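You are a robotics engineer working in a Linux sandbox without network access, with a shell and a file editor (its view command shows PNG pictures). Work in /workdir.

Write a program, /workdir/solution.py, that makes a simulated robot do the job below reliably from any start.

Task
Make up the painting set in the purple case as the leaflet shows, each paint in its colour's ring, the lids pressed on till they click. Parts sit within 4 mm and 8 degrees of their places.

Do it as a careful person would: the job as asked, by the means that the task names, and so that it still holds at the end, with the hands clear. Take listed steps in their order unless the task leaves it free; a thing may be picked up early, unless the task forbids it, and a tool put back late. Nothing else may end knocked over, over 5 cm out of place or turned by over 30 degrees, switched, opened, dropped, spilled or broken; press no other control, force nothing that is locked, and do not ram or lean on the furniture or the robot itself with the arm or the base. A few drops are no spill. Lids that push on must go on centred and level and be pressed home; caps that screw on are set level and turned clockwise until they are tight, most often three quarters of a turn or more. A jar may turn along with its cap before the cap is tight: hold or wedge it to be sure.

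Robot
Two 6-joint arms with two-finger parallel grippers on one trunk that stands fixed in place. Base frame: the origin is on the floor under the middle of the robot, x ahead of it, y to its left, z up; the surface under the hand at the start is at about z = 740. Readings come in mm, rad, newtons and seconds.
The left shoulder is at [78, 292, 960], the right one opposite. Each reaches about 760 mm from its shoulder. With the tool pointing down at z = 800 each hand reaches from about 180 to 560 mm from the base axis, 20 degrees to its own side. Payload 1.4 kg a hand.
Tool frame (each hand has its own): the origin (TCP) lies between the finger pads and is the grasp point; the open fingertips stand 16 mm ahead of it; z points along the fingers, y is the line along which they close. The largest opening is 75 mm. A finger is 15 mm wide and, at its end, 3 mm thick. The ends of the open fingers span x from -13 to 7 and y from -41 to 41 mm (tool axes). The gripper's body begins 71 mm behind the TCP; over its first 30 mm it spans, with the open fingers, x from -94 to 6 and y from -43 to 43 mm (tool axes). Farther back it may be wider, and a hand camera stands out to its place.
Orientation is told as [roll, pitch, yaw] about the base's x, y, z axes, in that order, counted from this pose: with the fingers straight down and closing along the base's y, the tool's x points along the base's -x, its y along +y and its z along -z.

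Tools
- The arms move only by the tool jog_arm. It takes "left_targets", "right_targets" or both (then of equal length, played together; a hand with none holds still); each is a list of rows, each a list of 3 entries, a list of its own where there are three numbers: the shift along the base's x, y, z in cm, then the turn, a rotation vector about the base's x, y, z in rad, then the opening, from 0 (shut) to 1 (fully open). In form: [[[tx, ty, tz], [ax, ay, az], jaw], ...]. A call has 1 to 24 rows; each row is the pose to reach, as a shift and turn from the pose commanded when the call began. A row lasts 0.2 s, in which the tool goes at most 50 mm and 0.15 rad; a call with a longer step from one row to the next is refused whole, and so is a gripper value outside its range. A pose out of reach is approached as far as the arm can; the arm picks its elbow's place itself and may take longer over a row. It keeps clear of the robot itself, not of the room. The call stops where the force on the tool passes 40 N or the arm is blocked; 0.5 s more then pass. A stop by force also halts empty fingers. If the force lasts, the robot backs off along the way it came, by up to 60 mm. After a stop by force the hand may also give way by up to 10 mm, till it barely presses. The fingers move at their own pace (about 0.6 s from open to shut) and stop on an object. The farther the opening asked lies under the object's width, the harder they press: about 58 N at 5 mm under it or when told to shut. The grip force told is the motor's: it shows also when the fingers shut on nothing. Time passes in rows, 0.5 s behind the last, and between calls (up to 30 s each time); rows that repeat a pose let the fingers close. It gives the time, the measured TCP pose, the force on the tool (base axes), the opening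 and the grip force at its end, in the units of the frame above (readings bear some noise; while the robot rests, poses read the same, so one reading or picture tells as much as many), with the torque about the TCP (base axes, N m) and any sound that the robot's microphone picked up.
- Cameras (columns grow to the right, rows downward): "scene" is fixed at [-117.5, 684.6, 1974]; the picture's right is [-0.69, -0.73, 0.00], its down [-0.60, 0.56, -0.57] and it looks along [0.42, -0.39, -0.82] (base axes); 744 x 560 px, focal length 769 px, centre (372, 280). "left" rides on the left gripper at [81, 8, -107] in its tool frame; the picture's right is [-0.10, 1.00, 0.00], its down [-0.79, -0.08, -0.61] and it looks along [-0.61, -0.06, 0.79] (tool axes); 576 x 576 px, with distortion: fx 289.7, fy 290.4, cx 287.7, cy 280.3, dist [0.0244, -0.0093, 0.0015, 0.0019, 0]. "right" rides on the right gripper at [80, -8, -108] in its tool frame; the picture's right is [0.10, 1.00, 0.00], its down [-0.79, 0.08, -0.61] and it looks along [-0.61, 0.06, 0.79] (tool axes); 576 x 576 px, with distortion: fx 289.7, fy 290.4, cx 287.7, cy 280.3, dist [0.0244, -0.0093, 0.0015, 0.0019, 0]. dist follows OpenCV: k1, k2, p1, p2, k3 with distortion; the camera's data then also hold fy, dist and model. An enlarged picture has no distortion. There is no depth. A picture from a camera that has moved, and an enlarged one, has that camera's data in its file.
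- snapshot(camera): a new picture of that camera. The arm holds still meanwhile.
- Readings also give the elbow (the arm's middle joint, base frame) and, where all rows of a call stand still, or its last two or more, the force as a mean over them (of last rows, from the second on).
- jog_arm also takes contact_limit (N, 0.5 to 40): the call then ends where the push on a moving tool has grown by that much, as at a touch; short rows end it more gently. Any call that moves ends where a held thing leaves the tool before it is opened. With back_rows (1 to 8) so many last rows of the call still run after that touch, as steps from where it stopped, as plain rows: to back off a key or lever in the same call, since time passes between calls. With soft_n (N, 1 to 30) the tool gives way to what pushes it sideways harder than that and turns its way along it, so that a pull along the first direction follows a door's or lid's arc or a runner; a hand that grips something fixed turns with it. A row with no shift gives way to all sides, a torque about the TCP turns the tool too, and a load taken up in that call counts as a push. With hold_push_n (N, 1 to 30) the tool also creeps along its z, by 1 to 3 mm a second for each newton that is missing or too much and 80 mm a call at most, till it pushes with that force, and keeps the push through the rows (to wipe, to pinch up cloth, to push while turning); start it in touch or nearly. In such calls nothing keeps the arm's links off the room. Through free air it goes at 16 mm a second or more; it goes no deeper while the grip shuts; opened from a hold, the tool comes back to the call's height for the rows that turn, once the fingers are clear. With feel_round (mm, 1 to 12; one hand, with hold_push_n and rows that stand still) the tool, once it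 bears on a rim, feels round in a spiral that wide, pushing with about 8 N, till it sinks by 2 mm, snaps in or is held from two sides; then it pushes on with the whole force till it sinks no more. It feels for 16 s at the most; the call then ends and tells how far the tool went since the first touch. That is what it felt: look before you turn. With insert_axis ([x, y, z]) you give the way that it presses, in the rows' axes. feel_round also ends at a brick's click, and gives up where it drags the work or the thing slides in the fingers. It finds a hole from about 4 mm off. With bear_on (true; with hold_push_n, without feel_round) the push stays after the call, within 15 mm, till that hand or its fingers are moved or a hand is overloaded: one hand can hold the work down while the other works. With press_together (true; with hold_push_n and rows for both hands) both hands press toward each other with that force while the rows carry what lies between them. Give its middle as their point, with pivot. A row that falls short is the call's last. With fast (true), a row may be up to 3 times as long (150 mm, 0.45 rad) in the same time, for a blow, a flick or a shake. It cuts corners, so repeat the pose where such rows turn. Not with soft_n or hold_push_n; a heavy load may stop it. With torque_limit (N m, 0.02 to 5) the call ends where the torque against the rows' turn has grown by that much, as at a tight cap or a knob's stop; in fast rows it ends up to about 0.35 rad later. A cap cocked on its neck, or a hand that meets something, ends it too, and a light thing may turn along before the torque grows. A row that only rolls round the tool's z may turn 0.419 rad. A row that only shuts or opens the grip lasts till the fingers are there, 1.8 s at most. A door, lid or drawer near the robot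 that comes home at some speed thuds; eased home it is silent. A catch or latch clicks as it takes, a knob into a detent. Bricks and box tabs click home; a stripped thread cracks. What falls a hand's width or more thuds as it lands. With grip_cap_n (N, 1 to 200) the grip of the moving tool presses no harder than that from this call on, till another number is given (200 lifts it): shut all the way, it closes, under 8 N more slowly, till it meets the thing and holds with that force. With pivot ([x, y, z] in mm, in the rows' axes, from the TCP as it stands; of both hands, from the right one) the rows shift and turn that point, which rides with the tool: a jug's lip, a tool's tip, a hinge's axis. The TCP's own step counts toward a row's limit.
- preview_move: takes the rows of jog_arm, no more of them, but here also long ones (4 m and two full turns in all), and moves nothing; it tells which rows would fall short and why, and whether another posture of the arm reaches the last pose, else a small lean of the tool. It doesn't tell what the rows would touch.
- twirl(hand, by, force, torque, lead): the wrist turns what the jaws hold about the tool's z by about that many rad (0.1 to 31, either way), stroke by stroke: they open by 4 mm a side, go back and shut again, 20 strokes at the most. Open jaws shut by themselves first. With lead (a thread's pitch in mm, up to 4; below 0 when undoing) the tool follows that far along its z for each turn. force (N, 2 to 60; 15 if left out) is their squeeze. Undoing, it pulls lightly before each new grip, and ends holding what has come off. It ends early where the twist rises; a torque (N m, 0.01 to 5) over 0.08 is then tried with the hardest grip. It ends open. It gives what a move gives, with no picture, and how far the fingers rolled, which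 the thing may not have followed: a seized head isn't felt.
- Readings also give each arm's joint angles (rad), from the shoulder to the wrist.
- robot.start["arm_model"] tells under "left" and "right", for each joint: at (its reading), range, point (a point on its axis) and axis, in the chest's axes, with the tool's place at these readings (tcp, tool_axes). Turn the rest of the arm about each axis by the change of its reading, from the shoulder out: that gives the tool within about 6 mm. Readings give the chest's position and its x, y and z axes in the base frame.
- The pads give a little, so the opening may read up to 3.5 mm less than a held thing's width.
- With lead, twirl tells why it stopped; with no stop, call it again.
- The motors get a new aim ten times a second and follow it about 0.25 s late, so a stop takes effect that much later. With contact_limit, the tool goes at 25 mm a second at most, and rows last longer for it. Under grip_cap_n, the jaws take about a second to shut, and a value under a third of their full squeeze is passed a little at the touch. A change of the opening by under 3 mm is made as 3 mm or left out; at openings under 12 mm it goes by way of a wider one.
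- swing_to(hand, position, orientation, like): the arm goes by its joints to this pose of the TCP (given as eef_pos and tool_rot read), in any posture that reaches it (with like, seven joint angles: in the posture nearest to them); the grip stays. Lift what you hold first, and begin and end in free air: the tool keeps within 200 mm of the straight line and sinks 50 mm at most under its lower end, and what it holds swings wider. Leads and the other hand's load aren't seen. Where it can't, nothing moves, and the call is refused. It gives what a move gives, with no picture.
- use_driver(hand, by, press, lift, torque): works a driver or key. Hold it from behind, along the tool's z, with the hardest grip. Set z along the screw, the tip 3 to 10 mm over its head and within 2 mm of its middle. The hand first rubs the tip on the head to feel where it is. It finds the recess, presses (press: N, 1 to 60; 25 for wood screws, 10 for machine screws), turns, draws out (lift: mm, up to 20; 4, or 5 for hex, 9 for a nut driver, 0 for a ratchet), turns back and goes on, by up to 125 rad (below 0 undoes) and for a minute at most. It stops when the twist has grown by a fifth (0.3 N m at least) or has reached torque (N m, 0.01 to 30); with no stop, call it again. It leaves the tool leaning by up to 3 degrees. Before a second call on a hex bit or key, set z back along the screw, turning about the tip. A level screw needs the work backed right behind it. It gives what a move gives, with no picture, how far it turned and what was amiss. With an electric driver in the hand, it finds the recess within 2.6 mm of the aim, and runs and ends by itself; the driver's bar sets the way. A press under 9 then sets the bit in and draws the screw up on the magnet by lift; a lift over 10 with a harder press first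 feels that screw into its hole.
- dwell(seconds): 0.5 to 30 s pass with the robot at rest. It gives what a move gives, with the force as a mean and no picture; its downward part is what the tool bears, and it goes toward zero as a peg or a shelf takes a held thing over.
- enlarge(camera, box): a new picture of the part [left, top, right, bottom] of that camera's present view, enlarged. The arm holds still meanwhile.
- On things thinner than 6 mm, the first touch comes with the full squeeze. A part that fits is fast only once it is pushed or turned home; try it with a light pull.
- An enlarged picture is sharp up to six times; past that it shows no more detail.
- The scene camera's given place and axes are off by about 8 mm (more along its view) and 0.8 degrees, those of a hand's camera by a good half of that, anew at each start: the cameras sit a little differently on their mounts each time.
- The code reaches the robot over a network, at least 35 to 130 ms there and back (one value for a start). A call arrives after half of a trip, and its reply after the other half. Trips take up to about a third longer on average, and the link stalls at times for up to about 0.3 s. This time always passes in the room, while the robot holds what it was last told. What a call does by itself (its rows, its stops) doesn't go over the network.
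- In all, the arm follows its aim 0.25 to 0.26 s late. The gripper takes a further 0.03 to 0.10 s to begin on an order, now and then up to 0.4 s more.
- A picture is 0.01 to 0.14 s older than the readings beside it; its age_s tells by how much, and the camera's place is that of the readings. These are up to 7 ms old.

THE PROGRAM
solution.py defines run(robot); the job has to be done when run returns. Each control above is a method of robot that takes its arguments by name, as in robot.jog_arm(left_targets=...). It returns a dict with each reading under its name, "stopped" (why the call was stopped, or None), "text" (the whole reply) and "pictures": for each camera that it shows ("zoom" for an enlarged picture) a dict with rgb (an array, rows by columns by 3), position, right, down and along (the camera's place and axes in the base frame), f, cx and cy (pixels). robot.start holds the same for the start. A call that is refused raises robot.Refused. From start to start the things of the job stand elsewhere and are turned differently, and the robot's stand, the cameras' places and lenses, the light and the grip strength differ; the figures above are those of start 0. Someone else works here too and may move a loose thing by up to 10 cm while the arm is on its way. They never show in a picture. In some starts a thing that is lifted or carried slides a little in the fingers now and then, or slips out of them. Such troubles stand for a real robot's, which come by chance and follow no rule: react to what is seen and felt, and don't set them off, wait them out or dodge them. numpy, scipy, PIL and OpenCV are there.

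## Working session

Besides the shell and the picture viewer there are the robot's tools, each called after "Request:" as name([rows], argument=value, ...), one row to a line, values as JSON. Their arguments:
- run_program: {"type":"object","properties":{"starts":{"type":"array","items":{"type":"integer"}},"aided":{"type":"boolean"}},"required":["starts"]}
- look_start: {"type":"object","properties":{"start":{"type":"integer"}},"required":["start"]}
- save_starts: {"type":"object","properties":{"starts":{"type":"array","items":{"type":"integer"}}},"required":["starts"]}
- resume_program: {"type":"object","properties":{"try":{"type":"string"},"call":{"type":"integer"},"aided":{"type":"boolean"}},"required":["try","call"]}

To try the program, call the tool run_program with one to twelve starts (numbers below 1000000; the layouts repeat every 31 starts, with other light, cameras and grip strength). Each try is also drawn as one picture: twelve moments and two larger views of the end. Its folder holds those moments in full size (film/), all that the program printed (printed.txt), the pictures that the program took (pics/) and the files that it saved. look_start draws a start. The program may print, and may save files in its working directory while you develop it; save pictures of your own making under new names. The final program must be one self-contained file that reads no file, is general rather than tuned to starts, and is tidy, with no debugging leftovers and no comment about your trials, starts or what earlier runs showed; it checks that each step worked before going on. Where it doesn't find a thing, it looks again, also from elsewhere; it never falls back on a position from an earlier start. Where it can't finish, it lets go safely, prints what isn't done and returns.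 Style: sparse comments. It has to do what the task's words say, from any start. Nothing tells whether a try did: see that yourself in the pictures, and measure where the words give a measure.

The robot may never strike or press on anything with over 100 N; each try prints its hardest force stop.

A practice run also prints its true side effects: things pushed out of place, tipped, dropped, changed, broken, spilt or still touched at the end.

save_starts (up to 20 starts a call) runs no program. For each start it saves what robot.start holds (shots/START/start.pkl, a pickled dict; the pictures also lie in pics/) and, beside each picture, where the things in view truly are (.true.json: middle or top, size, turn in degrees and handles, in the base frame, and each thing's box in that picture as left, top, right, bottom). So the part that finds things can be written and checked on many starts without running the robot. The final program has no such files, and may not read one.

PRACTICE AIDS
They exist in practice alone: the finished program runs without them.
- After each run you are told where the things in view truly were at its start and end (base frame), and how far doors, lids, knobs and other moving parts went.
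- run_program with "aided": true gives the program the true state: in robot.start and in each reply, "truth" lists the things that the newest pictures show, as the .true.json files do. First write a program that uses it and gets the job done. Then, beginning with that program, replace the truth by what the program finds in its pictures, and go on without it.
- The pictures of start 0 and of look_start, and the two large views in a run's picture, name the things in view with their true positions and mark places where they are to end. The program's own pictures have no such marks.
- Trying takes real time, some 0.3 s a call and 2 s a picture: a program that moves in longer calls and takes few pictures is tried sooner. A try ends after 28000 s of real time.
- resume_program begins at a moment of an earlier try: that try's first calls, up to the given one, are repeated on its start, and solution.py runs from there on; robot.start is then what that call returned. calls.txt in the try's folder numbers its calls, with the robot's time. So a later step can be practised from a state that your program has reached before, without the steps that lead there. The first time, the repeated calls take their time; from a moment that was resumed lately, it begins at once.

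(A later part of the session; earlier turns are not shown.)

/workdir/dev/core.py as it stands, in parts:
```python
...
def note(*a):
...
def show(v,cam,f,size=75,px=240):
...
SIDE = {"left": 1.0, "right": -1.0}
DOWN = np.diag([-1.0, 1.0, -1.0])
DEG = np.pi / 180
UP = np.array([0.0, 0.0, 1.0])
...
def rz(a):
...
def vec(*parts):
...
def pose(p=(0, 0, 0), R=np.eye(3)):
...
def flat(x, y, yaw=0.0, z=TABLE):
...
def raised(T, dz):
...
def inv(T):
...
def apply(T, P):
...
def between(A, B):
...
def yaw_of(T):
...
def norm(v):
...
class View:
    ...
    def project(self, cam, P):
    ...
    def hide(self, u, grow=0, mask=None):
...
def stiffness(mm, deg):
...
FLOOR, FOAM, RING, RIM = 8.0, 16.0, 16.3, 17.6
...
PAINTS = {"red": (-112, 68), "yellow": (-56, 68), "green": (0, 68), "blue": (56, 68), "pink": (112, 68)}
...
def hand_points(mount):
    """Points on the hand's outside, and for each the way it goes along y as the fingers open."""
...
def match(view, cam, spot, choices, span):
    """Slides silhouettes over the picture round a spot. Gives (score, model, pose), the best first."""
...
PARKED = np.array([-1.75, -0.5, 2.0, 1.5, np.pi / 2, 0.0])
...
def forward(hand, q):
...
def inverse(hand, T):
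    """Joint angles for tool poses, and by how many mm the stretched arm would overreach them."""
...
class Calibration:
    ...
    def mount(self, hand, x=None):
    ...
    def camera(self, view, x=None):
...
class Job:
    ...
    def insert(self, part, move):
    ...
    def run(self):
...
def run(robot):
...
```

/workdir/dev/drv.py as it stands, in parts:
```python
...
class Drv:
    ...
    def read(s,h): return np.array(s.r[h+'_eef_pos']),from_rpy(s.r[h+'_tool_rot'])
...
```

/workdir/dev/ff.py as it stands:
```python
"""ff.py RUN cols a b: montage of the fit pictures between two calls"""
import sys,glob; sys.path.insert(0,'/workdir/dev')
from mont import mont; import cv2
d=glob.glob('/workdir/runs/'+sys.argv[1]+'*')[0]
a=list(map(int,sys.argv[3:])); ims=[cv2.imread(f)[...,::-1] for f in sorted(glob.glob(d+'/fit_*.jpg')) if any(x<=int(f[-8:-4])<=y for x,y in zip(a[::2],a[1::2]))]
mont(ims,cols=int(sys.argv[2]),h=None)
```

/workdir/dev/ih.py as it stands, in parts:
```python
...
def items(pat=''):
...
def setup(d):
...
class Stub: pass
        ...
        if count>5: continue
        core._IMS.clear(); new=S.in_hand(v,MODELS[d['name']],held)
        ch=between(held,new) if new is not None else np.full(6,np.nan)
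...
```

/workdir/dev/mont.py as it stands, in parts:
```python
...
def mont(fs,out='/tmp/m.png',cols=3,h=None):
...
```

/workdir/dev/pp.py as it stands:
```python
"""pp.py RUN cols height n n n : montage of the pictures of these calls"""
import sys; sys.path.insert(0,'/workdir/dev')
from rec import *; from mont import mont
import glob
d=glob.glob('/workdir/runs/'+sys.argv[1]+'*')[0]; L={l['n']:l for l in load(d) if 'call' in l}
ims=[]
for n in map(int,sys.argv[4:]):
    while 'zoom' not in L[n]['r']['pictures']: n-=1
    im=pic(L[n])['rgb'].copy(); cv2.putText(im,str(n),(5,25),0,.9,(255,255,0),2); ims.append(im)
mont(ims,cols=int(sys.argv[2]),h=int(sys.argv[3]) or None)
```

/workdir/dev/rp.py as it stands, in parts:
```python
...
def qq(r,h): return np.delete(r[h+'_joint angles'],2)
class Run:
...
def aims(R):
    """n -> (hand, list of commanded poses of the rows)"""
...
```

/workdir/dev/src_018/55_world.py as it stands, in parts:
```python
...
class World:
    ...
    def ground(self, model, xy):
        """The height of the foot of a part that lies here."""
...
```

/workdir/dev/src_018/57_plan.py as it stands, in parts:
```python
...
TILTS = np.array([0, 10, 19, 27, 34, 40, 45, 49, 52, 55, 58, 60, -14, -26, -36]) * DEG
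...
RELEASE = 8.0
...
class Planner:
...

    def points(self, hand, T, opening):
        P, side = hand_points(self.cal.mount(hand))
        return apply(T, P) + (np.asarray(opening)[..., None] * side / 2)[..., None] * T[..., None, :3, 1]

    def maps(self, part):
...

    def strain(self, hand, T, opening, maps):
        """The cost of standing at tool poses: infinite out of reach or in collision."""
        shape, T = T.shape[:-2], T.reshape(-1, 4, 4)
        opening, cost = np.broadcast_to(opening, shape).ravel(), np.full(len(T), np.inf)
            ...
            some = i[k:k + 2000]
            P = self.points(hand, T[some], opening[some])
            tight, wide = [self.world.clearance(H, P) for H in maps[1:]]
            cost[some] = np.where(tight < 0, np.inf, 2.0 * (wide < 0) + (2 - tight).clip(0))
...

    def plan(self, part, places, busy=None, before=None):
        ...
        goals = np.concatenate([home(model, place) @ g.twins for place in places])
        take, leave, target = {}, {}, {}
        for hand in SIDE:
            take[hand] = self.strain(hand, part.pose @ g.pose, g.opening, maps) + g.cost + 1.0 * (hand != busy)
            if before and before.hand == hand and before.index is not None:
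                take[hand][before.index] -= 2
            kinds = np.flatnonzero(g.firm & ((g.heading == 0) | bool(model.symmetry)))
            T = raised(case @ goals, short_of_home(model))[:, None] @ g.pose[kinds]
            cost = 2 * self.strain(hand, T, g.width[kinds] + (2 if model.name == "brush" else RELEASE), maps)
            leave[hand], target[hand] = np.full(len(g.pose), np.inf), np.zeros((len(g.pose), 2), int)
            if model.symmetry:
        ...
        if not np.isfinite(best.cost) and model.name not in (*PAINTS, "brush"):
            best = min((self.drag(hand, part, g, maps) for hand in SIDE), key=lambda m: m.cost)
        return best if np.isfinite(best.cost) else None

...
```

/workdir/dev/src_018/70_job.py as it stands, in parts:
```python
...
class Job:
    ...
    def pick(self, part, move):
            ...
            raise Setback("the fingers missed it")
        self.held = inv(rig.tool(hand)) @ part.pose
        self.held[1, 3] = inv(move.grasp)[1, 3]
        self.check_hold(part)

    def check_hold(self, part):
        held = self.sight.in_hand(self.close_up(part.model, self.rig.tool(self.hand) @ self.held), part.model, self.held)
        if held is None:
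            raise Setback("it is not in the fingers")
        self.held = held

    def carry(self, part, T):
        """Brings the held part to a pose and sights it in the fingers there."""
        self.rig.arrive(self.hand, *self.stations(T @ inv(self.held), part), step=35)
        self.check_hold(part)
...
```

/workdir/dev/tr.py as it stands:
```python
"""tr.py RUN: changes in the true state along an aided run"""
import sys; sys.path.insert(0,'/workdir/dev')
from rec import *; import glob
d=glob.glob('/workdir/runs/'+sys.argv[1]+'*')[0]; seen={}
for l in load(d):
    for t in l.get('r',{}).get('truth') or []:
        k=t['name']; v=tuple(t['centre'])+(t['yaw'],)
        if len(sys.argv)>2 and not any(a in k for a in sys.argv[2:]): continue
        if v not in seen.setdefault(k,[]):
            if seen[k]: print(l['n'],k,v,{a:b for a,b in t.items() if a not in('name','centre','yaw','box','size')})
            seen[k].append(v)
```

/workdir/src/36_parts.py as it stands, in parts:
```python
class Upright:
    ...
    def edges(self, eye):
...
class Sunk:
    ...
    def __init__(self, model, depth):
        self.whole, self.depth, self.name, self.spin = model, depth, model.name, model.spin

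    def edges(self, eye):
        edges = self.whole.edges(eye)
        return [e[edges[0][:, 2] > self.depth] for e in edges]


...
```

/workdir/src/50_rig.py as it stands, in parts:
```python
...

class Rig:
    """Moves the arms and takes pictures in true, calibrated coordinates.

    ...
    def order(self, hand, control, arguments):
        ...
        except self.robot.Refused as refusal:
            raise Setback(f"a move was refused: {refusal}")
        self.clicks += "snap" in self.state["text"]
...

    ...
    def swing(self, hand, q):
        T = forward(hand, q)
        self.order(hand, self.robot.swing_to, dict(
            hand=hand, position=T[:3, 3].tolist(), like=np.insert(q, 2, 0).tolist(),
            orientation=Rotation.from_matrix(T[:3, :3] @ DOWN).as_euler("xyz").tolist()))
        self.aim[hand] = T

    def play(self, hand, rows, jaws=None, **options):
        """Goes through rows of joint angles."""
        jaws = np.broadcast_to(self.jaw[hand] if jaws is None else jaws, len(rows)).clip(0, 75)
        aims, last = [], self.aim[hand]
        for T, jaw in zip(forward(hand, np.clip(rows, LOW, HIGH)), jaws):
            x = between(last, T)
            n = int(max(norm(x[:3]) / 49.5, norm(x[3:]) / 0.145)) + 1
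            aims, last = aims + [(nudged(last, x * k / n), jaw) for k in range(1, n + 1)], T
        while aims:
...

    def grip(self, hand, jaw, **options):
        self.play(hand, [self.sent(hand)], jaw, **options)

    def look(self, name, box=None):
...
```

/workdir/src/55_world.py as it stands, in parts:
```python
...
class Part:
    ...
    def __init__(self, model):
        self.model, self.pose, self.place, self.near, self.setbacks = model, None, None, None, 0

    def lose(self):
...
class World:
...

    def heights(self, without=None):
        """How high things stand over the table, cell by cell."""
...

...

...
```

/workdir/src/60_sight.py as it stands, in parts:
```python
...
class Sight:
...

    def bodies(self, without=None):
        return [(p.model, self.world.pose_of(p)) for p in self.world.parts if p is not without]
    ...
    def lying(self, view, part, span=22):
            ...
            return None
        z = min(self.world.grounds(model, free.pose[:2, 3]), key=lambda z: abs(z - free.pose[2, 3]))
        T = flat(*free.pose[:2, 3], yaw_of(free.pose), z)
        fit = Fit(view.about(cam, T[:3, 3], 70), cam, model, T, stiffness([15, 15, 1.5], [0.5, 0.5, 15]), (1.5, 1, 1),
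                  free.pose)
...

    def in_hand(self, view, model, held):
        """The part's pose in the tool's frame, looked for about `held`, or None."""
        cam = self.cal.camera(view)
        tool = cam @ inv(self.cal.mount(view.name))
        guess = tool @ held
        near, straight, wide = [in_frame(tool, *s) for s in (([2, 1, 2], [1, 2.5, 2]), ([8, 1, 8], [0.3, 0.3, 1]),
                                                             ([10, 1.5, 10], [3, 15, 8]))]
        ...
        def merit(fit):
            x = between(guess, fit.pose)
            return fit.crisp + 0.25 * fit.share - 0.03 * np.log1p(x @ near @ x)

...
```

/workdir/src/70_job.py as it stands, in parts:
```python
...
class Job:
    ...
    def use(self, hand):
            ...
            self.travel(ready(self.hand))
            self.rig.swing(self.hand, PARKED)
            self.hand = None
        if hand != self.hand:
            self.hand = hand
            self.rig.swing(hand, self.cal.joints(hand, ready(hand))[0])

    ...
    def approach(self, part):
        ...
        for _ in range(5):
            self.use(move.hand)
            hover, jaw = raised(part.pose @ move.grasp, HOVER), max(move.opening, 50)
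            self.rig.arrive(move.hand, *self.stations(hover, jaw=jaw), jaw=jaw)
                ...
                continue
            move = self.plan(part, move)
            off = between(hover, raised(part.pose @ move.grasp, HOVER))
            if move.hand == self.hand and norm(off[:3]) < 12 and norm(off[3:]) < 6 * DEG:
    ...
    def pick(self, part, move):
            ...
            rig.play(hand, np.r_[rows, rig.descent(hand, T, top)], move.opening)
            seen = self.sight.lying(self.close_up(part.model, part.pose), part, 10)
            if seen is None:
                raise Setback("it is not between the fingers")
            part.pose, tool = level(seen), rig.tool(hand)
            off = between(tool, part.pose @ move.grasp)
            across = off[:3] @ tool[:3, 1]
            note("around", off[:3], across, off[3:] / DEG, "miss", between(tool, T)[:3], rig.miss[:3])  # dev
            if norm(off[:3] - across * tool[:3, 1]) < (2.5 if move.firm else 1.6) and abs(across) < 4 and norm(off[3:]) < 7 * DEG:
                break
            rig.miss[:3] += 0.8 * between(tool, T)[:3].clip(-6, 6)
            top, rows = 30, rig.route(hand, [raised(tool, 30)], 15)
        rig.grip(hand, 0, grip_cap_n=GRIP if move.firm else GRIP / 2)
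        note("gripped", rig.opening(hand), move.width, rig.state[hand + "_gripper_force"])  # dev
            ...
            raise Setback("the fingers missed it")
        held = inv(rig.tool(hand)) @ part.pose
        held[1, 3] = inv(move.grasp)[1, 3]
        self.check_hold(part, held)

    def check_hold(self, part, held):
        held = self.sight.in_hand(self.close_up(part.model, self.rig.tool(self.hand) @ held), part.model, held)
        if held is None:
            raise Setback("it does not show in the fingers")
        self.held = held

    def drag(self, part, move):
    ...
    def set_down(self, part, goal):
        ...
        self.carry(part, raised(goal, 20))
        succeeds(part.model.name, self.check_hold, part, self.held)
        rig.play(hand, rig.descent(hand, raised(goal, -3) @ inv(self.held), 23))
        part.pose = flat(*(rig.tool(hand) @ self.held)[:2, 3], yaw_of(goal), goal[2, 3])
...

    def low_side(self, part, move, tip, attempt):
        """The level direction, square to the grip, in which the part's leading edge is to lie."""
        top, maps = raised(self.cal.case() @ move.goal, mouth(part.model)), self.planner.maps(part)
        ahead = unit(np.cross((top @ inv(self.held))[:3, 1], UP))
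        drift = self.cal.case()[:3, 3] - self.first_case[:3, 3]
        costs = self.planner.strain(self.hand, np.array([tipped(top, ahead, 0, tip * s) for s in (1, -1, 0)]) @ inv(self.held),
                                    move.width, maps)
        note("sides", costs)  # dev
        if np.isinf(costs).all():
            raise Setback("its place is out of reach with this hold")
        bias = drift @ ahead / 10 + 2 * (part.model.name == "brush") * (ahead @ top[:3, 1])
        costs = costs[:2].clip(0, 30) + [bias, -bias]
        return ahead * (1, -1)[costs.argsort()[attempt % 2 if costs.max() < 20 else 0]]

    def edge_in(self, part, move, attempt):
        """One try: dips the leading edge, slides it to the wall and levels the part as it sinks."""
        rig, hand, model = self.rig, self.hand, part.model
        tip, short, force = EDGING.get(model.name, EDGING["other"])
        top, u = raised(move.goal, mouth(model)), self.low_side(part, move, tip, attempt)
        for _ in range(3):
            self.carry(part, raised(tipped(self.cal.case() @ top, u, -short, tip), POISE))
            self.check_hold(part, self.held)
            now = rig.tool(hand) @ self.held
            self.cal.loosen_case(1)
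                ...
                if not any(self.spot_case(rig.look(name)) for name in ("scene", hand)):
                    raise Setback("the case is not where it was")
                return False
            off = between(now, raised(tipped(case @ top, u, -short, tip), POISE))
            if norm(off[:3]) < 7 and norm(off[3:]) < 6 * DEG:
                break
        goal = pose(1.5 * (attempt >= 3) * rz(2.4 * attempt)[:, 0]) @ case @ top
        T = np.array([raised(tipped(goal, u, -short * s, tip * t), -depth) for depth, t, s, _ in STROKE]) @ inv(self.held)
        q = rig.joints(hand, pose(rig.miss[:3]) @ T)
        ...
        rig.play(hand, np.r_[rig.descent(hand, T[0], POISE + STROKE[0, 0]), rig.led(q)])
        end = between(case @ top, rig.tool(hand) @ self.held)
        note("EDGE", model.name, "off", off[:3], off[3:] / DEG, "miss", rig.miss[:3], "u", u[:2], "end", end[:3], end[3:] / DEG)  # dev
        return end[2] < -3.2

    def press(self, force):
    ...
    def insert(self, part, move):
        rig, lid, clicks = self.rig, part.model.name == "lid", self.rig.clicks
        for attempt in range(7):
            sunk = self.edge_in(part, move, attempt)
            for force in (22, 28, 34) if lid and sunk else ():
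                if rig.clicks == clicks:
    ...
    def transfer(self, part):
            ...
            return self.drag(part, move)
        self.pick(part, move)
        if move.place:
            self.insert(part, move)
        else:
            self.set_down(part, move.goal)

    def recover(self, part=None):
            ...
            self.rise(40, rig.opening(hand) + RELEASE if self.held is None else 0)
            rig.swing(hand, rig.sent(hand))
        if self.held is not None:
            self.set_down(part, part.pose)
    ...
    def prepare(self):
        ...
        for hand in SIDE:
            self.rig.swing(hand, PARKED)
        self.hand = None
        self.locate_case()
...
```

```bash
cd /workdir && cat > dev/gs.py <<'E'
import sys,re; sys.path.insert(0,'/workdir/dev')
from rp import *
rows=[]
for name in ('021_start9','021_start1','021_start2','021_start6'):
  R=Run(name); A=aims(R)
  for l in open(R.d+'/notes.txt'):
    m=re.match(r'\[(\d+)\] gripped',l)
    if not m: continue
    n=int(m[1]); h,Ts=A[n]; s=inverse(h,Ts[-1])[0]; a,b=qq(R.L[n-1]['r'],h),qq(R.L[n]['r'],h)
    rows.append(np.r_[s-a,b-a]*1000)
rows=np.array(rows); print(rows[:14]); print('mean',rows.mean(0)); print('sd',rows.std(0))
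for j in range(6): print(j,np.polyfit(rows[:,j],rows[:,6+j],1).round(2).tolist(),np.corrcoef(rows[:,j],rows[:,6+j])[0,1].round(2))
E
python3 dev/gs.py; python3 dev/cl.py 021_start9 52 54; python3 dev/cl.py 021_start9 442 444
```

```text
[[  3.3   4.2   7.9  -7.9   5.   -0.8   2.    0.   15.  -15.    4.    0. ]
 [  1.5   5.    4.9  -5.8   4.2   5.8   0.    4.    5.   -2.    3.    2. ]
 [  1.6   7.3   0.8  -2.5   1.8  -0.2   0.    9.   -5.    4.    0.   -2. ]
 [  2.4  12.6  -6.7   6.1   2.4   3.9   0.    3.   -1.    0.    0.    2. ]
 [  2.1   5.6   2.7  -3.2   4.2   5.3   3.    2.    3.   -3.    2.    1. ]
 [  3.3   9.   -1.3  -2.2   6.5   4.3   2.    6.    2.   -7.    5.    1. ]
 [  3.5  10.   -0.1  -5.1   2.8  -1.    0.    2.    5.  -10.    3.    0. ]
 [ -0.1   5.2   2.   -4.8   2.2   4.3  -3.    2.    2.    0.   -2.    2. ]
 [  2.5   8.9  -3.   -0.5   3.9   2.9   1.    6.   -1.   -2.    2.    3. ]
 [  4.9   5.3   3.1  -6.1   3.8   7.1   2.    5.    0.   -5.    2.    2. ]
 [  2.2  12.1  -4.9   4.6   3.8   2.6   0.   14.  -14.    7.    2.    2. ]
 [  1.6   4.8   2.3  -2.    2.9   3.7  -1.    0.    5.   -5.    2.    2. ]
 [  6.    7.9   0.4  -2.3   5.6   3.6   5.    3.    0.    0.    7.    7. ]
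 [  0.4   5.5   4.   -8.2   2.7   6.5  -2.    1.    7.  -14.    2.    7. ]]
mean [ 2.   7.9  0.1 -2.1  3.7  2.6  0.4  3.6  0.6 -2.6  2.1  1.3]
sd [1.6 3.  4.8 4.4 2.  2.4 1.8 3.1 4.1 4.9 2.5 2.3]
0 [0.57, -0.77] 0.52
1 [0.58, -0.93] 0.56
2 [0.53, 0.59] 0.62
3 [0.73, -1.0] 0.67
4 [0.92, -1.35] 0.73
5 [0.6, -0.25] 0.61
52 jog_a l 14r [ 0.3  1.3 -2.6] jaw55  | [484.7, 515.4, 762.9] [7.7, 4.1, -0.3] 55.0 t89.7 
53 enlarge left
54 jog_a l 1r [0. 0. 0.] jaw0 {'grip_cap_n': 25.0} | [483.9, 514.7, 759.5] [3.7, 0.7, -0.3] 39.5 t91.4 
442 jog_a l 13r [  1.8  -2.  -43.8] jaw55  | [486.2, 512.8, 766.5] [-0.1, 0.7, 1.3] 54.6 t792.7 
443 enlarge left
444 jog_a l 1r [-0.  0.  0.] jaw0 {'grip_cap_n': 25.0} | [485.5, 512.4, 762.5] [2.8, 2.8, 1.6] 39.7 t794.3 
```

```bash
cd /workdir && tail -12 runs/021_start6/notes.txt | cut -c1-200; python3 dev/tr.py 021_start6 lid red| tail -8 | cut -c1-140;  python3 dev/tr.py 021_start2 lid pink | tail -8 | cut -c1-140; python3 dev/ff.py 021_start6 4 308 316; cp /tmp/m.png /tmp/a.png; python3 dev/pp.py 021_start6 2 480 314 315; cp /tmp/m.png /tmp/b.png; python3 dev/pp.py 021_start2 2 480 330 331; python3 -c "
import cv2,numpy as np
b,c=[cv2.imread(f'/tmp/{n}.png') for n in 'bm']; cv2.imwrite('/tmp/m.png',np.hstack([b,c]))"
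```

```text
[307] lying lid [2.2 0.7 1.8] 739.94 0.94 0.94 1.00
[308] lying lid [ 0.  0. -0.] 739.93 0.95 0.95 1.00
[308] PLAN lid [250.9 -72.3] left 0.00 red 2.00
[310] lying lid [ 0.2 -0.1 -0.4] 739.55 0.93 0.93 1.00
[310] around [-0.7 -0.8 -0.2] -0.81 [-0.3 -0.   0.2] miss [-0.9 -0.7  0.2] [ 0.8 -0.2 -0.1]
[311] gripped 34.20 34.97 21.40
[312] in hand [-0.2 -0.2  0.5] [ 0.  -0.1  0. ] 1.00 0.58
[312] sides [1.2 3.9 1.5]
[314] in hand [0.  0.1 0.1] [-0.1 -0.1 -0. ] 0.89 0.59
[315] case left 123 1.00 0.70
[316] EDGE lid off [ 1.7 -0.6  1.3] [ 0.2 -0.1  0.3] miss [ 1.9 -0.2  1.1] u [-0. -1.] end [ 1.8  1.1 -2.8] [ 0.   0.3 -0. ]
[316] clock 585.40
296 red paint pot (487.0, 193.0, 783.0, -171.0) {'tilt': 4, 'foot_top_z': [767.0, 799.0]}
299 red paint pot (488.0, 181.0, 771.0, -171.0) {'tilt': 6, 'foot_top_z': [755.0, 788.0]}
300 red paint pot (487.0, 190.0, 782.0, -171.0) {'tilt': 12, 'foot_top_z': [764.0, 800.0]}
303 red paint pot (487.0, 188.0, 764.0, -171.0) {'tilt': 5, 'foot_top_z': [748.0, 781.0]}
304 red paint pot (486.0, 187.0, 763.0, -171.0) {'tilt': 0, 'foot_top_z': [748.0, 778.0]}
313 paint pot lid (485.0, 185.0, 795.0, 49.0) {'tilt': 7, 'foot_top_z': [786.0, 804.0]}
316 red paint pot (487.0, 187.0, 763.0, -170.0) {'tilt': 0, 'foot_top_z': [748.0, 778.0]}
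316 paint pot lid (488.0, 187.0, 782.0, 49.0) {'tilt': 1, 'foot_top_z': [776.0, 788.0]}
233 pink paint pot (326.0, -368.0, 755.0, -7.0) {'tilt': 0, 'foot_top_z': [740.0, 770.0]}
235 pink paint pot (561.0, -131.0, 780.0, -47.0) {'tilt': 8, 'foot_top_z': [763.0, 797.0]}
238 pink paint pot (563.0, -126.0, 764.0, -46.0) {'tilt': 1, 'foot_top_z': [748.0, 779.0]}
239 pink paint pot (563.0, -127.0, 763.0, -46.0) {'tilt': 0, 'foot_top_z': [748.0, 778.0]}
327 paint pot lid (495.0, -358.0, 746.0, 5.0) {'tilt': 0, 'foot_top_z': [740.0, 752.0]}
329 paint pot lid (564.0, -130.0, 795.0, -25.0) {'tilt': 7, 'foot_top_z': [787.0, 804.0]}
332 pink paint pot (564.0, -128.0, 763.0, -47.0) {'tilt': 1, 'foot_top_z': [748.0, 778.0]}
332 paint pot lid (561.0, -126.0, 784.0, -25.0) {'tilt': 2, 'foot_top_z': [777.0, 790.0]}
```

View /tmp/m.png

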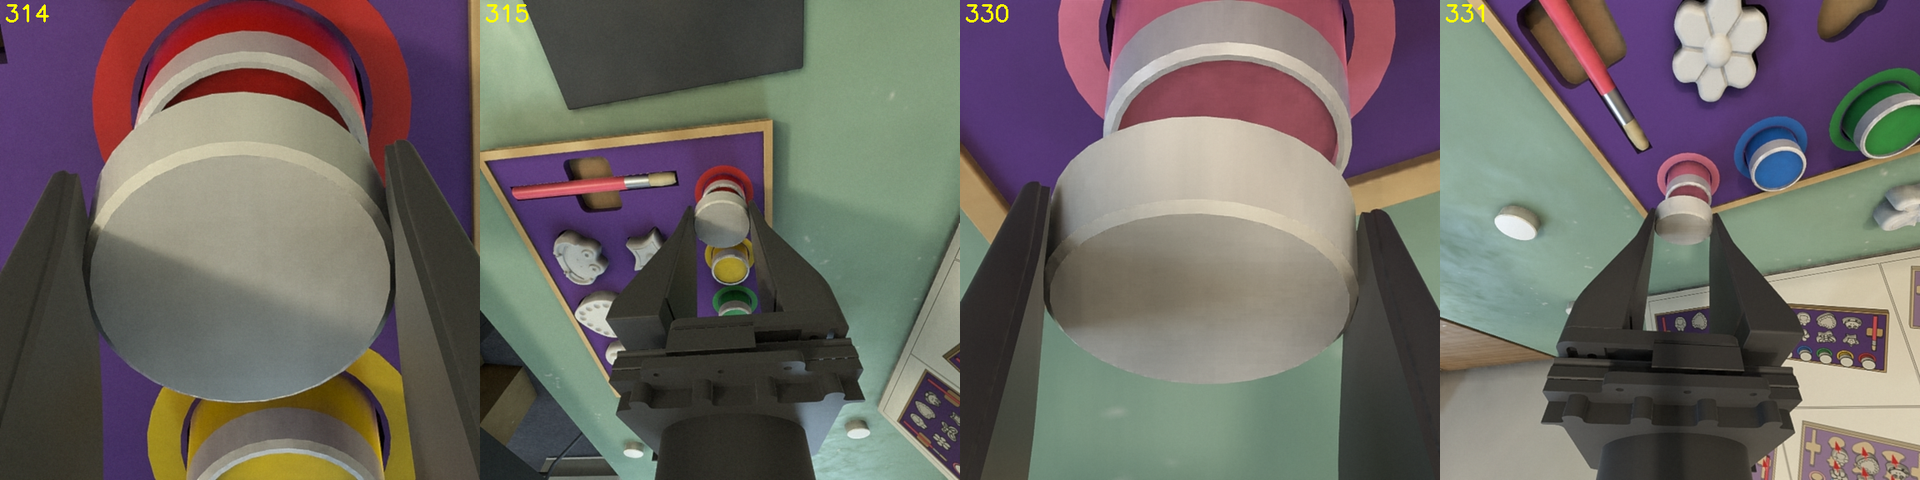

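```bash
cd /workdir && python3 - <<'E'
def edit(p,*pairs):
    s=open(p).read()
    for a,b in pairs:
        assert s.count(a)==1,(p,a,s.count(a))
        s=s.replace(a,b)
    open(p,'w').write(s)
edit('src/36_parts.py',('''        edges = self.whole.edges(eye)
        return [e[edges[0][:, 2] > self.depth] for e in edges]
''','''        return self.above(self.whole.edges(eye))

    def creases(self, eye):
        return self.above(self.whole.creases(eye))

    def above(self, lines):
        return [a[lines[0][:, 2] > self.depth] for a in lines]
'''),('self.whole, self.depth, self.name, self.spin = model, depth, model.name, model.spin','self.whole, self.depth, self.name, self.spin, self.height = model, depth, model.name, model.spin, model.height'))
edit('src/50_rig.py',('''        T = forward(hand, q)
        self.order(hand, self.robot.swing_to, dict(
            hand=hand, position=T[:3, 3].tolist(), like=np.insert(q, 2, 0).tolist(),
            orientation=Rotation.from_matrix(T[:3, :3] @ DOWN).as_euler("xyz").tolist()))
        self.aim[hand] = T
''','''        T = forward(hand, q)
        self.order(hand, self.robot.swing_to, dict(
            hand=hand, position=T[:3, 3].tolist(), like=np.insert(q, 2, 0).tolist(),
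            orientation=Rotation.from_matrix(T[:3, :3] @ DOWN).as_euler("xyz").tolist()))
        self.aim[hand] = T

    def go(self, hand, q):
        """Goes to a posture through free air, row by row where a swing is refused."""
        try:
            self.swing(hand, q)
        except Refusal:
            note("SWING REFUSED")  # dev
            self.play(hand, np.linspace(self.sent(hand), q, 16))
'''),('''            raise Setback(f"a move was refused: {refusal}")''','''            raise Refusal(f"a move was refused: {refusal}")'''),
('''class Rig:''','''class Refusal(Setback):
    pass


class Rig:'''),
('''    def grip(self, hand, jaw, **options):
        self.play(hand, [self.sent(hand)], jaw, **options)
''','''    def grip(self, hand, force):
        """Shuts the fingers with the aim taken back to where the arm stands, as their motion frees its joints."""
        self.play(hand, [inverse(hand, self.read[hand])[0]] * 2, [self.jaw[hand], 0], grip_cap_n=force)
'''))
edit('src/55_world.py',('''        self.model, self.pose, self.place, self.near, self.setbacks = model, None, None, None, 0
''','''        self.model, self.pose, self.place, self.near = model, None, None, None
        self.setbacks, self.tried = 0, []
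'''),('''    def heights(self, without=None):''','''    def ground(self, model, T):
        return min(self.grounds(model, T[:2, 3]), key=lambda z: abs(z - T[2, 3]))

    def heights(self, without=None):'''))
edit('src/57_plan.py',('''    def strain(self, hand, T, opening, maps):
        """The cost of standing at tool poses: infinite out of reach or in collision."""
''','''    def strain(self, hand, T, opening, maps, margin=2.0):
        """The cost of standing at tool poses: infinite out of reach or in collision.

        All but the fingers keep `margin` mm over things."""
'''),('''            P = self.points(hand, T[some], opening[some])
''','''            P = self.points(hand, T[some], opening[some], margin)
'''),('''    def points(self, hand, T, opening):
        P, side = hand_points(self.cal.mount(hand))
        return apply(T, P) + (np.asarray(opening)[..., None] * side / 2)[..., None] * T[..., None, :3, 1]
''','''    def points(self, hand, T, opening, margin=0.0):
        P, side = hand_points(self.cal.mount(hand))
        spread = (np.asarray(opening)[..., None] * side / 2)[..., None] * T[..., None, :3, 1]
        return apply(T, P) + spread - margin * (side == 0)[:, None] * UP
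'''),('''        take, leave, target = {}, {}, {}
        for hand in SIDE:
            take[hand] = self.strain(hand, part.pose @ g.pose, g.opening, maps) + g.cost + 1.0 * (hand != busy)
            if before and before.hand == hand and before.index is not None:
                take[hand][before.index] -= 2
''','''        around = [H + min(part.pose[2, 3] - self.world.ground(model, part.pose), 0) for H in maps]
        take, leave, target = {}, {}, {}
        for hand in SIDE:
            T = part.pose @ g.pose
            take[hand] = self.strain(hand, T, g.opening, around) + g.cost + 1.0 * (hand != busy)
            for R in part.tried:
                take[hand] += 3 * np.exp(10 * ((T[:, :3, :3] * R).sum((1, 2)) - 3))
            if before:
                take[hand] += 8 * ((np.arange(len(T)) != before.index) | (hand != before.hand))
'''),('''            cost = 2 * self.strain(hand, T, g.width[kinds] + (2 if model.name == "brush" else RELEASE), maps)
''','''            cost = 2 * self.strain(hand, T, g.width[kinds] + (2 if model.name == "brush" else RELEASE), maps, 4)
            cost += len(part.tried) * (TILTS[g.tilt[kinds]] / 0.5) ** 2
'''),('''            best = min((self.drag(hand, part, g, maps) for hand in SIDE), key=lambda m: m.cost)''','''            best = min((self.drag(hand, part, g, around) for hand in SIDE), key=lambda m: m.cost)'''))
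edit('src/60_sight.py',('''    def bodies(self, without=None):''','''    def before(self, view, cam, part, T):
        """Hides what stands between the camera and a part at T."""
        view = copy.copy(view)
        view.hidden = view.hidden.copy()
        limit = (T[:3, 3] - cam[:3, 3]) @ cam[:3, 2] - 15
        top = vec(*np.mgrid[-160:160:33j, -104:104:21j], RIM).reshape(-1, 3)
        for P in [apply(self.cal.case(), top)] + [apply(S, body_points(model)) for model, S in self.bodies(part)]:
            depth = (P - cam[:3, 3]) @ cam[:3, 2]
            P = P[(depth > 10) & (depth < limit)]
            if len(P) > 2 and P[:, 2].max() > T[2, 3]:
                view.hide(view.project(cam, P), 8)
        return view

    def bodies(self, without=None):'''),
('''        z = min(self.world.grounds(model, free.pose[:2, 3]), key=lambda z: abs(z - free.pose[2, 3]))
        T = flat(*free.pose[:2, 3], yaw_of(free.pose), z)
''','''        T = flat(*free.pose[:2, 3], yaw_of(free.pose), self.world.ground(model, free.pose))
'''),
('''    def in_hand(self, view, model, held):
        """The part's pose in the tool's frame, looked for about `held`, or None."""
        cam = self.cal.camera(view)
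        tool = cam @ inv(self.cal.mount(view.name))
        guess = tool @ held
''','''    def confirm(self, view, model, T, prior):
        """The pose of a part that is expected at T, or None."""
        cam = self.cal.camera(view)
        fits = [Fit(view, cam, model, T, prior, reaches).sharpen(view, cam) for reaches in ((1,), (3, 2, 1.5, 1))]
        fit = max(fits, key=lambda f: f.crisp + 0.15 * f.share)
        note("confirm", model.name, between(T, fit.pose)[:3], between(T, fit.pose)[3:] / DEG, fit.share, fit.crisp, fit.shown)  # dev
        show(view, cam, fit)  # dev
        return fit.pose if fit.share + fit.crisp > 0.9 else None

    def in_jaws(self, view, part):
        """The pose of the part between the open fingers, or None."""
        view = self.before(view, self.cal.camera(view), part, part.pose)
        T = self.confirm(view, part.model, part.pose, stiffness([2.5, 2.5, 1], [1, 1, 2]))
        return self.lying(view, part, 12) if T is None else T

    def under_lid(self, view, T, lid):
        """The pose of a lid at T, moved to where its pot shows; `lid` is where the held lid is."""
        pot = raised(T, FLOOR - LID_ON)
        colour = min(PAINTS, key=lambda c: norm(apply(self.cal.case(), [*PAINTS[c], 0])[:2] - T[:2, 3]))
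        view = self.mask(view, self.cal.camera(view), [(MODELS["lid"], lid)])
        seen = self.confirm(view, Sunk(MODELS[colour], FOAM - FLOOR + 1), pot, stiffness([1.2, 1.2, 0.7], 0.3))
        return T if seen is None else pose((seen - pot)[:3, 3]) @ T

    def in_hand(self, view, part, held):
        """The part's pose in the tool's frame, looked for about `held`, or None."""
        model, cam = part.model, self.cal.camera(view)
        tool = cam @ inv(self.cal.mount(view.name))
        guess = tool @ held
        view = self.before(view, cam, part, guess)
'''),('0.25 * fit.share - 0.03','0.15 * fit.share - 0.03'))
edit('src/70_job.py',('''            self.rig.swing(self.hand, PARKED)
''','''            self.rig.go(self.hand, PARKED)
'''),('''            self.rig.swing(hand, self.cal.joints(hand, ready(hand))[0])''','''            self.rig.go(hand, self.cal.joints(hand, ready(hand))[0])'''),
('''            self.rig.swing(hand, PARKED)
        self.hand = None''','''            self.rig.go(hand, PARKED)
        self.hand = None'''),
('''            rig.swing(hand, rig.sent(hand))
''','''            rig.go(hand, rig.sent(hand))
'''),
('''            self.use(move.hand)
            hover, jaw = raised''','''            self.use(move.hand)
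            first, hover, jaw = part.xy, raised'''),
('''            move = self.plan(part, move)
''','''            move = self.plan(part, move if norm(part.xy - first) < 20 else None)
'''),
('''            seen = self.sight.lying(self.close_up(part.model, part.pose), part, 10)
            if seen is None:
                raise Setback("it is not between the fingers")
            part.pose, tool = level(seen), rig.tool(hand)
''','''            seen = self.sight.in_jaws(self.close_up(part.model, part.pose), part)
            part.pose, tool = part.pose if seen is None else level(seen), rig.tool(hand)
'''),
('''            if norm(off[:3] - across * tool[:3, 1]) < (2.5 if move.firm else 1.6) and abs(across) < 4 and norm(off[3:]) < 7 * DEG:
                break
''','''            amiss = norm((off[:3] - across * tool[:3, 1]) * [1, 1, 1.3])
            if amiss < (2.6 if move.firm else 1.7) and abs(across) < 4 and norm(off[3:]) < 7 * DEG:
                break
'''),
('''        rig.grip(hand, 0, grip_cap_n=GRIP if move.firm else GRIP / 2)''','''        rig.grip(hand, GRIP if move.firm else GRIP / 2)'''),
('''        held = inv(rig.tool(hand)) @ part.pose
        held[1, 3] = inv(move.grasp)[1, 3]
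        self.check_hold(part, held)

    def check_hold(self, part, held):
        held = self.sight.in_hand(self.close_up(part.model, self.rig.tool(self.hand) @ held), part.model, held)
        if held is None:
            raise Setback("it does not show in the fingers")
        self.held = held
''','''        self.held = inv(rig.tool(hand)) @ part.pose
        self.held[1, 3] = inv(move.grasp)[1, 3]
        self.sight_hold(part)

    def sight_hold(self, part):
        """Takes note of how the part sits in the fingers; gives the picture, or None where it does not show."""
        view = self.close_up(part.model, self.rig.tool(self.hand) @ self.held)
        held = self.sight.in_hand(view, part, self.held)
        if held is None:
            return None
        self.held = held
        return view
'''),
('''        succeeds(part.model.name, self.check_hold, part, self.held)
''','''        self.sight_hold(part)
'''),
('''    def low_side(self, part, move, tip, attempt):
        """The level direction, square to the grip, in which the part's leading edge is to lie."""
''','''    def low_side(self, part, move, tip, attempt):
        """The level direction, square to the grip, in which the part's leading edge is to lie, and its tip."""
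'''),
('''        costs = self.planner.strain(self.hand, np.array([tipped(top, ahead, 0, tip * s) for s in (1, -1, 0)]) @ inv(self.held),
                                    move.width, maps)
        note("sides", costs)  # dev
        if np.isinf(costs).all():
            raise Setback("its place is out of reach with this hold")
        bias = drift @ ahead / 10 + 2 * (part.model.name == "brush") * (ahead @ top[:3, 1])
        costs = costs[:2].clip(0, 30) + [bias, -bias]
        return ahead * (1, -1)[costs.argsort()[attempt % 2 if costs.max() < 20 else 0]]
''','''        bias = drift @ ahead / 10 + 2 * (part.model.name == "brush") * (ahead @ top[:3, 1])
        for tip in (tip, tip / 2, 0):
            T = np.array([raised(tipped(top, ahead, 0, tip * s), 2) for s in (1, -1)]) @ inv(self.held)
            costs = self.planner.strain(self.hand, T, move.width, maps, -1) + [bias, -bias]
            note("sides", costs)  # dev
            if np.isfinite(costs).any():
                return ahead * (1, -1)[costs.argsort()[attempt // 2 % 2 if costs.max() < 20 else 0]], tip
        raise Setback("its place is out of reach with this hold")
'''),
('''    def edge_in(self, part, move, attempt):
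        """One try: dips the leading edge, slides it to the wall and levels the part as it sinks."""
''','''    def edge_in(self, part, move, attempt, aside):
        """One try: dips the leading edge, slides it to the wall and levels the part as it sinks.

        Aims `aside` mm along the grip. Gives where the part has got to from the mouth of its place."""
'''),
('''        top, u = raised(move.goal, mouth(model)), self.low_side(part, move, tip, attempt)
''','''        top, (u, tip) = raised(move.goal, mouth(model)), self.low_side(part, move, tip, attempt)
'''),
('''            self.check_hold(part, self.held)
            now''','''            view = self.sight_hold(part)
            if view is None:
                raise Setback("it does not show in the fingers")
            now'''),
('''                    raise Setback("the case is not where it was")
                return False
''','''                    raise Setback("the case is not where it was")
                return np.zeros(3)
'''),
('''        goal = pose(1.5 * (attempt >= 3) * rz(2.4 * attempt)[:, 0]) @ case @ top
''','''        end = self.sight.under_lid(view, case @ move.goal, now) if model.name == "lid" else case @ move.goal
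        top = raised(end, mouth(model))
        goal = pose(aside * rig.tool(hand)[:3, 1] + 1.2 * (attempt >= 3) * rz(2.4 * attempt)[:, 0]) @ top
'''),
('''        end = between(case @ top, rig.tool(hand) @ self.held)
''','''        end = between(top, rig.tool(hand) @ self.held)
'''),
('''        return end[2] < -3.2
''','''        return end[:3]
'''),
('''        for attempt in range(7):
            sunk = self.edge_in(part, move, attempt)
''','''        aside = 0.0
        for attempt in range(6):
            end = self.edge_in(part, move, attempt, aside)
            sunk, aside = end[2] < -3.2, np.clip(aside - 0.6 * end @ rig.tool(self.hand)[:3, 1], -3, 3)
'''),
('''        self.pick(part, move)
        if move.place:
            self.insert(part, move)
        else:
            self.set_down(part, move.goal)
''','''        part.tried.append((part.pose @ move.grasp)[:3, :3])
        self.pick(part, move)
        if move.place:
            self.insert(part, move)
        else:
            self.set_down(part, move.goal)
        part.tried.pop()
'''))
edit('dev/ih.py',("new=S.in_hand(v,MODELS[d['name']],held)","new=S.in_hand(v,Part(MODELS[d['name']]),held)"))
E
python3 dev/build.py; cat > dev/lw.py <<'E'
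"""the low views, offline"""
import sys; sys.path.insert(0,'/workdir/dev')
from ih import *
LAST=[]; core.note=lambda *a:LAST.append(a); ims=[]; n=0
for d in items('021'):
    if d['kind']!='low': continue
    cal,v=setup(d); rig=Stub(); rig.cal=cal; S=Sight(rig,World(cal)); p=Part(MODELS[d['name']]); p.pose=d['guess']; LAST.clear(); core._IMS.clear()
    T=S.in_jaws(v,p); n+=1
    if d['old'] is None or T is None or norm(between(T,d['old'])[:3])>1.2 or len(LAST)>1:
        print(d['run'],d['n'],d['name'],d['old'] is not None and between(d['guess'],d['old'])[:3],LAST[0][2:4],np.round(LAST[0][4:],2).tolist(),T is not None); ims.append(core._IMS[0])
print(n); mont(ims[:21],cols=7,h=None)
E
python3 dev/lw.py | sed 's/array//g' | cut -c1-170
```

```text
021_start1 117 paw [-0.4  1.1 -0.9] (([ 0.4, -0.9,  0. ]), ([ 0.2, -3.3,  1.1])) [0.78, 0.6, 1.0] True
021_start1 168 paw [0.2 0.3 0.5] (([ 0.6, -1.1,  0.5]), ([-1. , -3.7,  1.8])) [0.78, 0.63, 1.0] True
021_start1 246 paw [-1.6 -1.9  2.1] (([-0.5, -0.7,  1. ]), ([-0.6, -3.8, -1.2])) [0.82, 0.65, 1.0] True
021_start1 248 paw [ 0.2 -0.1  0.1] (([ 1.2,  1.1, -1. ]), ([-0.8, -3.8, -2.9])) [0.86, 0.65, 1.0] True
021_start1 266 brush [ 0.1  1.5 -3.3] (([-0.3,  0. , -1.2]), ([-2.2,  0.3, -0.2])) [0.91, 0.73, 1.0] True
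021_start1 298 green False (([ 0.2,  0.3, -0.4]), ([0.2, 0.1, 0. ])) [0.87, 0.82, 1.0] True
021_start1 307 green False (([ 0.3, -0.2, -0.3]), ([0.1, 0. , 0. ])) [0.9, 0.84, 1.0] True
021_start2 46 butterfly False (([ 0.8, -0.2, -0.3]), ([-0.7, -0.7,  0.1])) [0.43, 0.48, 0.75] True
021_start2 55 butterfly False (([ 0.6, -0.3, -0.4]), ([-0.8, -0.4,  0.1])) [0.48, 0.5, 0.74] True
021_start2 64 butterfly False (([ 0.2,  0.4, -0.4]), ([-0.8, -0. ,  1.4])) [0.45, 0.5, 0.73] True
021_start2 147 butterfly False (([ 0.6, -0. , -0.6]), ([-0.1,  1. , -0.3])) [0.4, 0.49, 0.72] False
021_start2 156 butterfly False (([0.9, 0.2, 0. ]), ([-0.9,  0. ,  0.2])) [0.42, 0.47, 0.74] False
021_start2 165 butterfly False (([ 0.7, -0.1, -0.1]), ([-0.8, -0.6, -0.1])) [0.45, 0.49, 0.73] True
021_start6 161 butterfly False (([ 0.1, -0.1, -0.2]), ([-0.7, -0.3,  0. ])) [0.77, 0.52, 1.0] True
021_start6 170 butterfly False (([ 0.3,  0.4, -0.4]), ([-0.6, -0.2,  0.2])) [0.72, 0.58, 1.0] True
021_start6 179 butterfly False (([ 0.4,  0.2, -0.5]), ([-0.5, -0.2,  0.6])) [0.74, 0.58, 1.0] True
021_start6 188 butterfly False (([ 0.2,  0.3, -0.1]), ([-1. , -0.2, -0. ])) [0.75, 0.57, 1.0] True
021_start9 219 daisy [-0.1  0.1 -0.2] (([ 1.1, -0. , -0.6]), ([ 0.3,  0.5, -0.2])) [0.92, 0.39, 1.0] True
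021_start9 250 heart [ 1.2  2.3 -1.3] (([-0. ,  0.9, -0.4]), ([-0. ,  0.1, -0.4])) [0.89, 0.69, 1.0] True
021_start9 334 frog [ 4.7  1.1 -2.1] (([-0.2, -0.1,  0.5]), ([-0.2,  0. ,  0.4])) [0.61, 0.53, 1.0] True
021_start9 338 frog False (([0.2, 0.2, 0.3]), ([ 0.1, -0. , -0.2])) [0.56, 0.51, 0.9] True
021_start9 347 frog False (([-0. , -0.2,  0.3]), ([-0. ,  0.1,  0.5])) [0.66, 0.46, 1.0] True
021_start9 356 frog False (([-0.3,  0.1,  0.5]), ([-0.6, -0.6,  1.1])) [0.62, 0.48, 1.0] True
021_start9 367 paw [ 0.2  0.6 -1.7] (([-0.2,  0. , -0.2]), ([-0.3, -0.2, -0.1])) [0.85, 0.68, 1.0] True
021_start9 457 frog False (([-0.5,  0.7,  0.3]), ([-0.7, -0.6,  1. ])) [0.68, 0.53, 1.0] True
021_start9 466 frog False (([-0.4,  0.2,  0.4]), ([-0.5, -0.5,  1.1])) [0.7, 0.51, 1.0] True
021_start9 475 frog False (([-0.7, -0. ,  0.3]), ([-0.2, -0.4,  1.1])) [0.64, 0.5, 1.0] True
021_start9 491 brush [-2.2 -3.5 -3.2] (([-0.8, -1.3, -1.3]), ([-0.3,  0. ,  0.2])) [0.77, 0.63, 1.0] True
021_start9 510 brush [-2.3 -4.2 -5. ] (([-1.1, -1.6, -2.4]), ([-0.1,  0. ,  0.1])) [0.76, 0.57, 1.0] True
105
```

View /tmp/m.png

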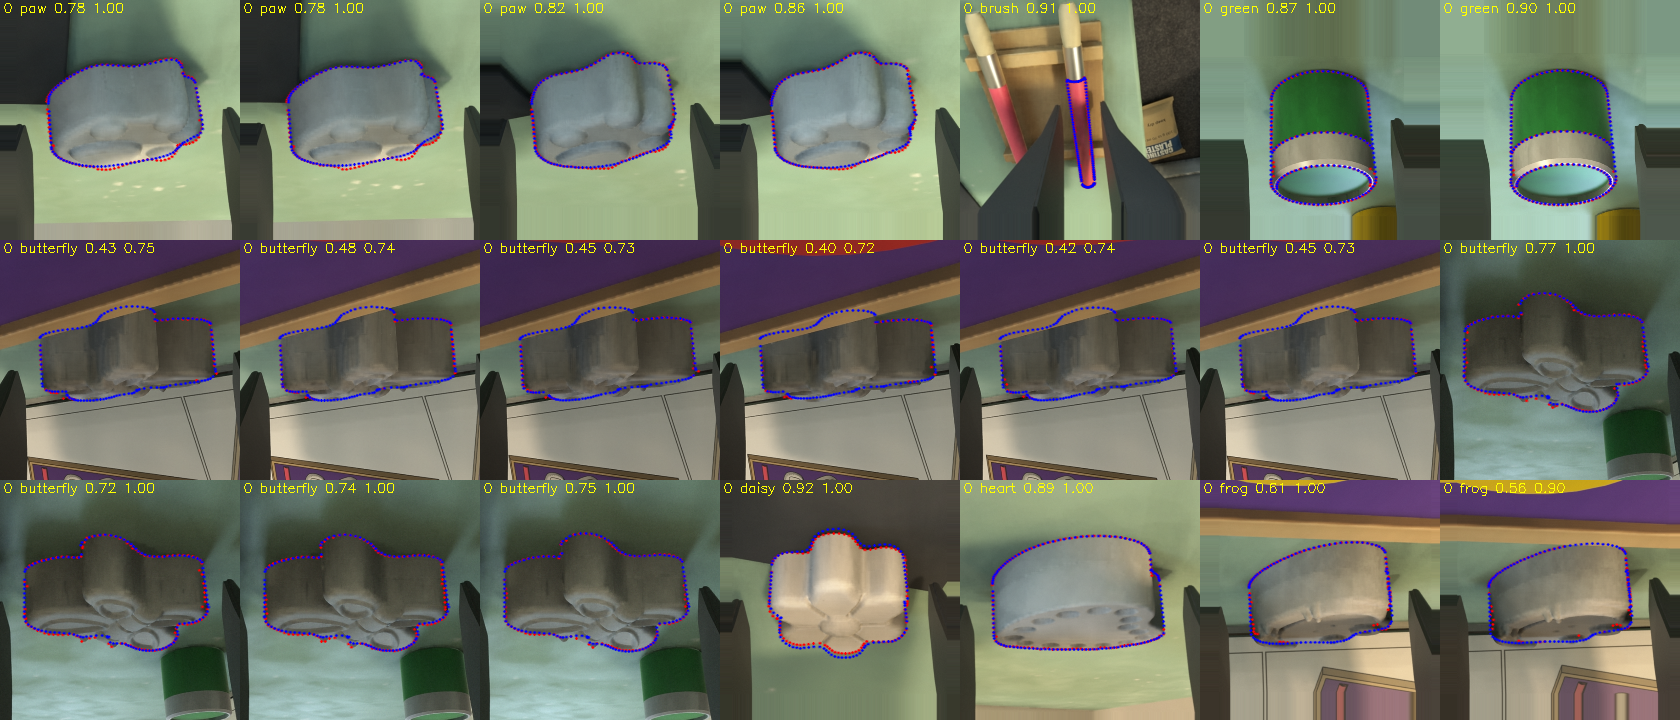

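```bash
cd /workdir && cat dev/q1.py; free -m | head -2; (/usr/bin/time -v python3 dev/q1.py 4 2>&1 || true) | grep -v "^\s" | tail -22 | cut -c1-150; python3 - <<'E'
import subprocess,resource,time
t=time.time(); subprocess.run(['python3','dev/q1.py','8'],capture_output=True); print(resource.getrusage(resource.RUSAGE_CHILDREN).ru_maxrss/1024,'MB',time.time()-t)
E
```

```text
import sys,time; sys.path.insert(0,'dev')
from p1 import *; from common import *
def mk(s):
    st=start(s); rd=lambda h:pose(st[h+'_eef_pos'],Rotation.from_euler('xyz',st[h+'_tool_rot']).as_matrix()@DOWN)
    cal=Calibration({h:inv(rd(h))@given_pose(st['pictures'][h]) for h in SIDE}); TR=truth(s); t=TR[0]; cal.x[40:]=*t['centre'][:2],t['yaw']*DEG
    W=World(cal); v=View(st['pictures']['scene'],'scene'); case=cal.case()
    eye=align_case_roughly(v,inv(case)@v.given,stiffness(15,1.5)); eye=align_case(v,eye,stiffness(10,1),reaches=(4,3,2))[0]
    W.chart(v,case@eye); W.find_leaflet()
    x0=min(t['centre'][0] for t in TR)-45; W.green[:]=(W.grid[...,0]>x0)&(abs(W.grid[...,1]-60)<640); W.dark[:]=0; W.mat[:]=0; cal.x[[6,23]]=float(__import__('os').environ.get('BX',0)); cal.x[[3,20]]=cal.x[6]/240
    for t in TR[1:]:
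        m=MODELS[kind(t['name'])]; yaw=t['yaw']*DEG
        if m.name=='brush': yaw=np.pi+wrap(yaw-np.pi,np.pi)
        p=W.lost(m.name)[0]; p.pose=flat(*t['centre'][:2],yaw,t['foot_top_z'][0])
        if m.name=='brush': W.rests.append(p.pose)
    return W
if __name__=='__main__':
  G={}
  for s in map(int,sys.argv[1:]):
    W=mk(s); P=Planner(W); P.grasps=G; t0=time.time(); out=[]; hand=None
    far=lambda p:-min(norm(p.xy-root(h)[:2]) for h in SIDE)
    for names in (list(FIGURES),['brush'],list(PAINTS),['lid']):
        for p in sorted([p for n in names for p in W.loose(n)],key=far):
            name=p.model.name; txt=name[:4]+':'
            for k in range(4):
                places=[q for q in (SLOTS if name=='brush' else PAINTS if name=='lid' else [name]) if not any(o.place==q and o.model is p.model for o in W.parts)]
                m=P.plan(p,places,hand)
                if m is None: txt+='FAIL'; break
                hand=m.hand; txt+=f"{hand[0]}{np.arccos(-m.grasp[2,2])/DEG:.0f}"+(f"({m.cost:.0f})" if k==0 else '')
                if m.place: p.place=m.place; break
                p.pose=m.goal if m.pull is None else pose(m.pull)@p.pose; txt+='D' if m.pull is not None else 'n' if not m.firm else 't'
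            if len(txt)>13 or 'FAIL' in txt: out.append(txt)
    print(s,'L' if W.leaflet is not None else '-',round(time.time()-t0),' '.join(out),flush=True)
               total        used        free      shared  buff/cache   available
Mem:            3984         375        3133          13         704        3609
bash: line 186: /usr/bin/time: No such file or directory
241.71875 MB 6.132379531860352
```

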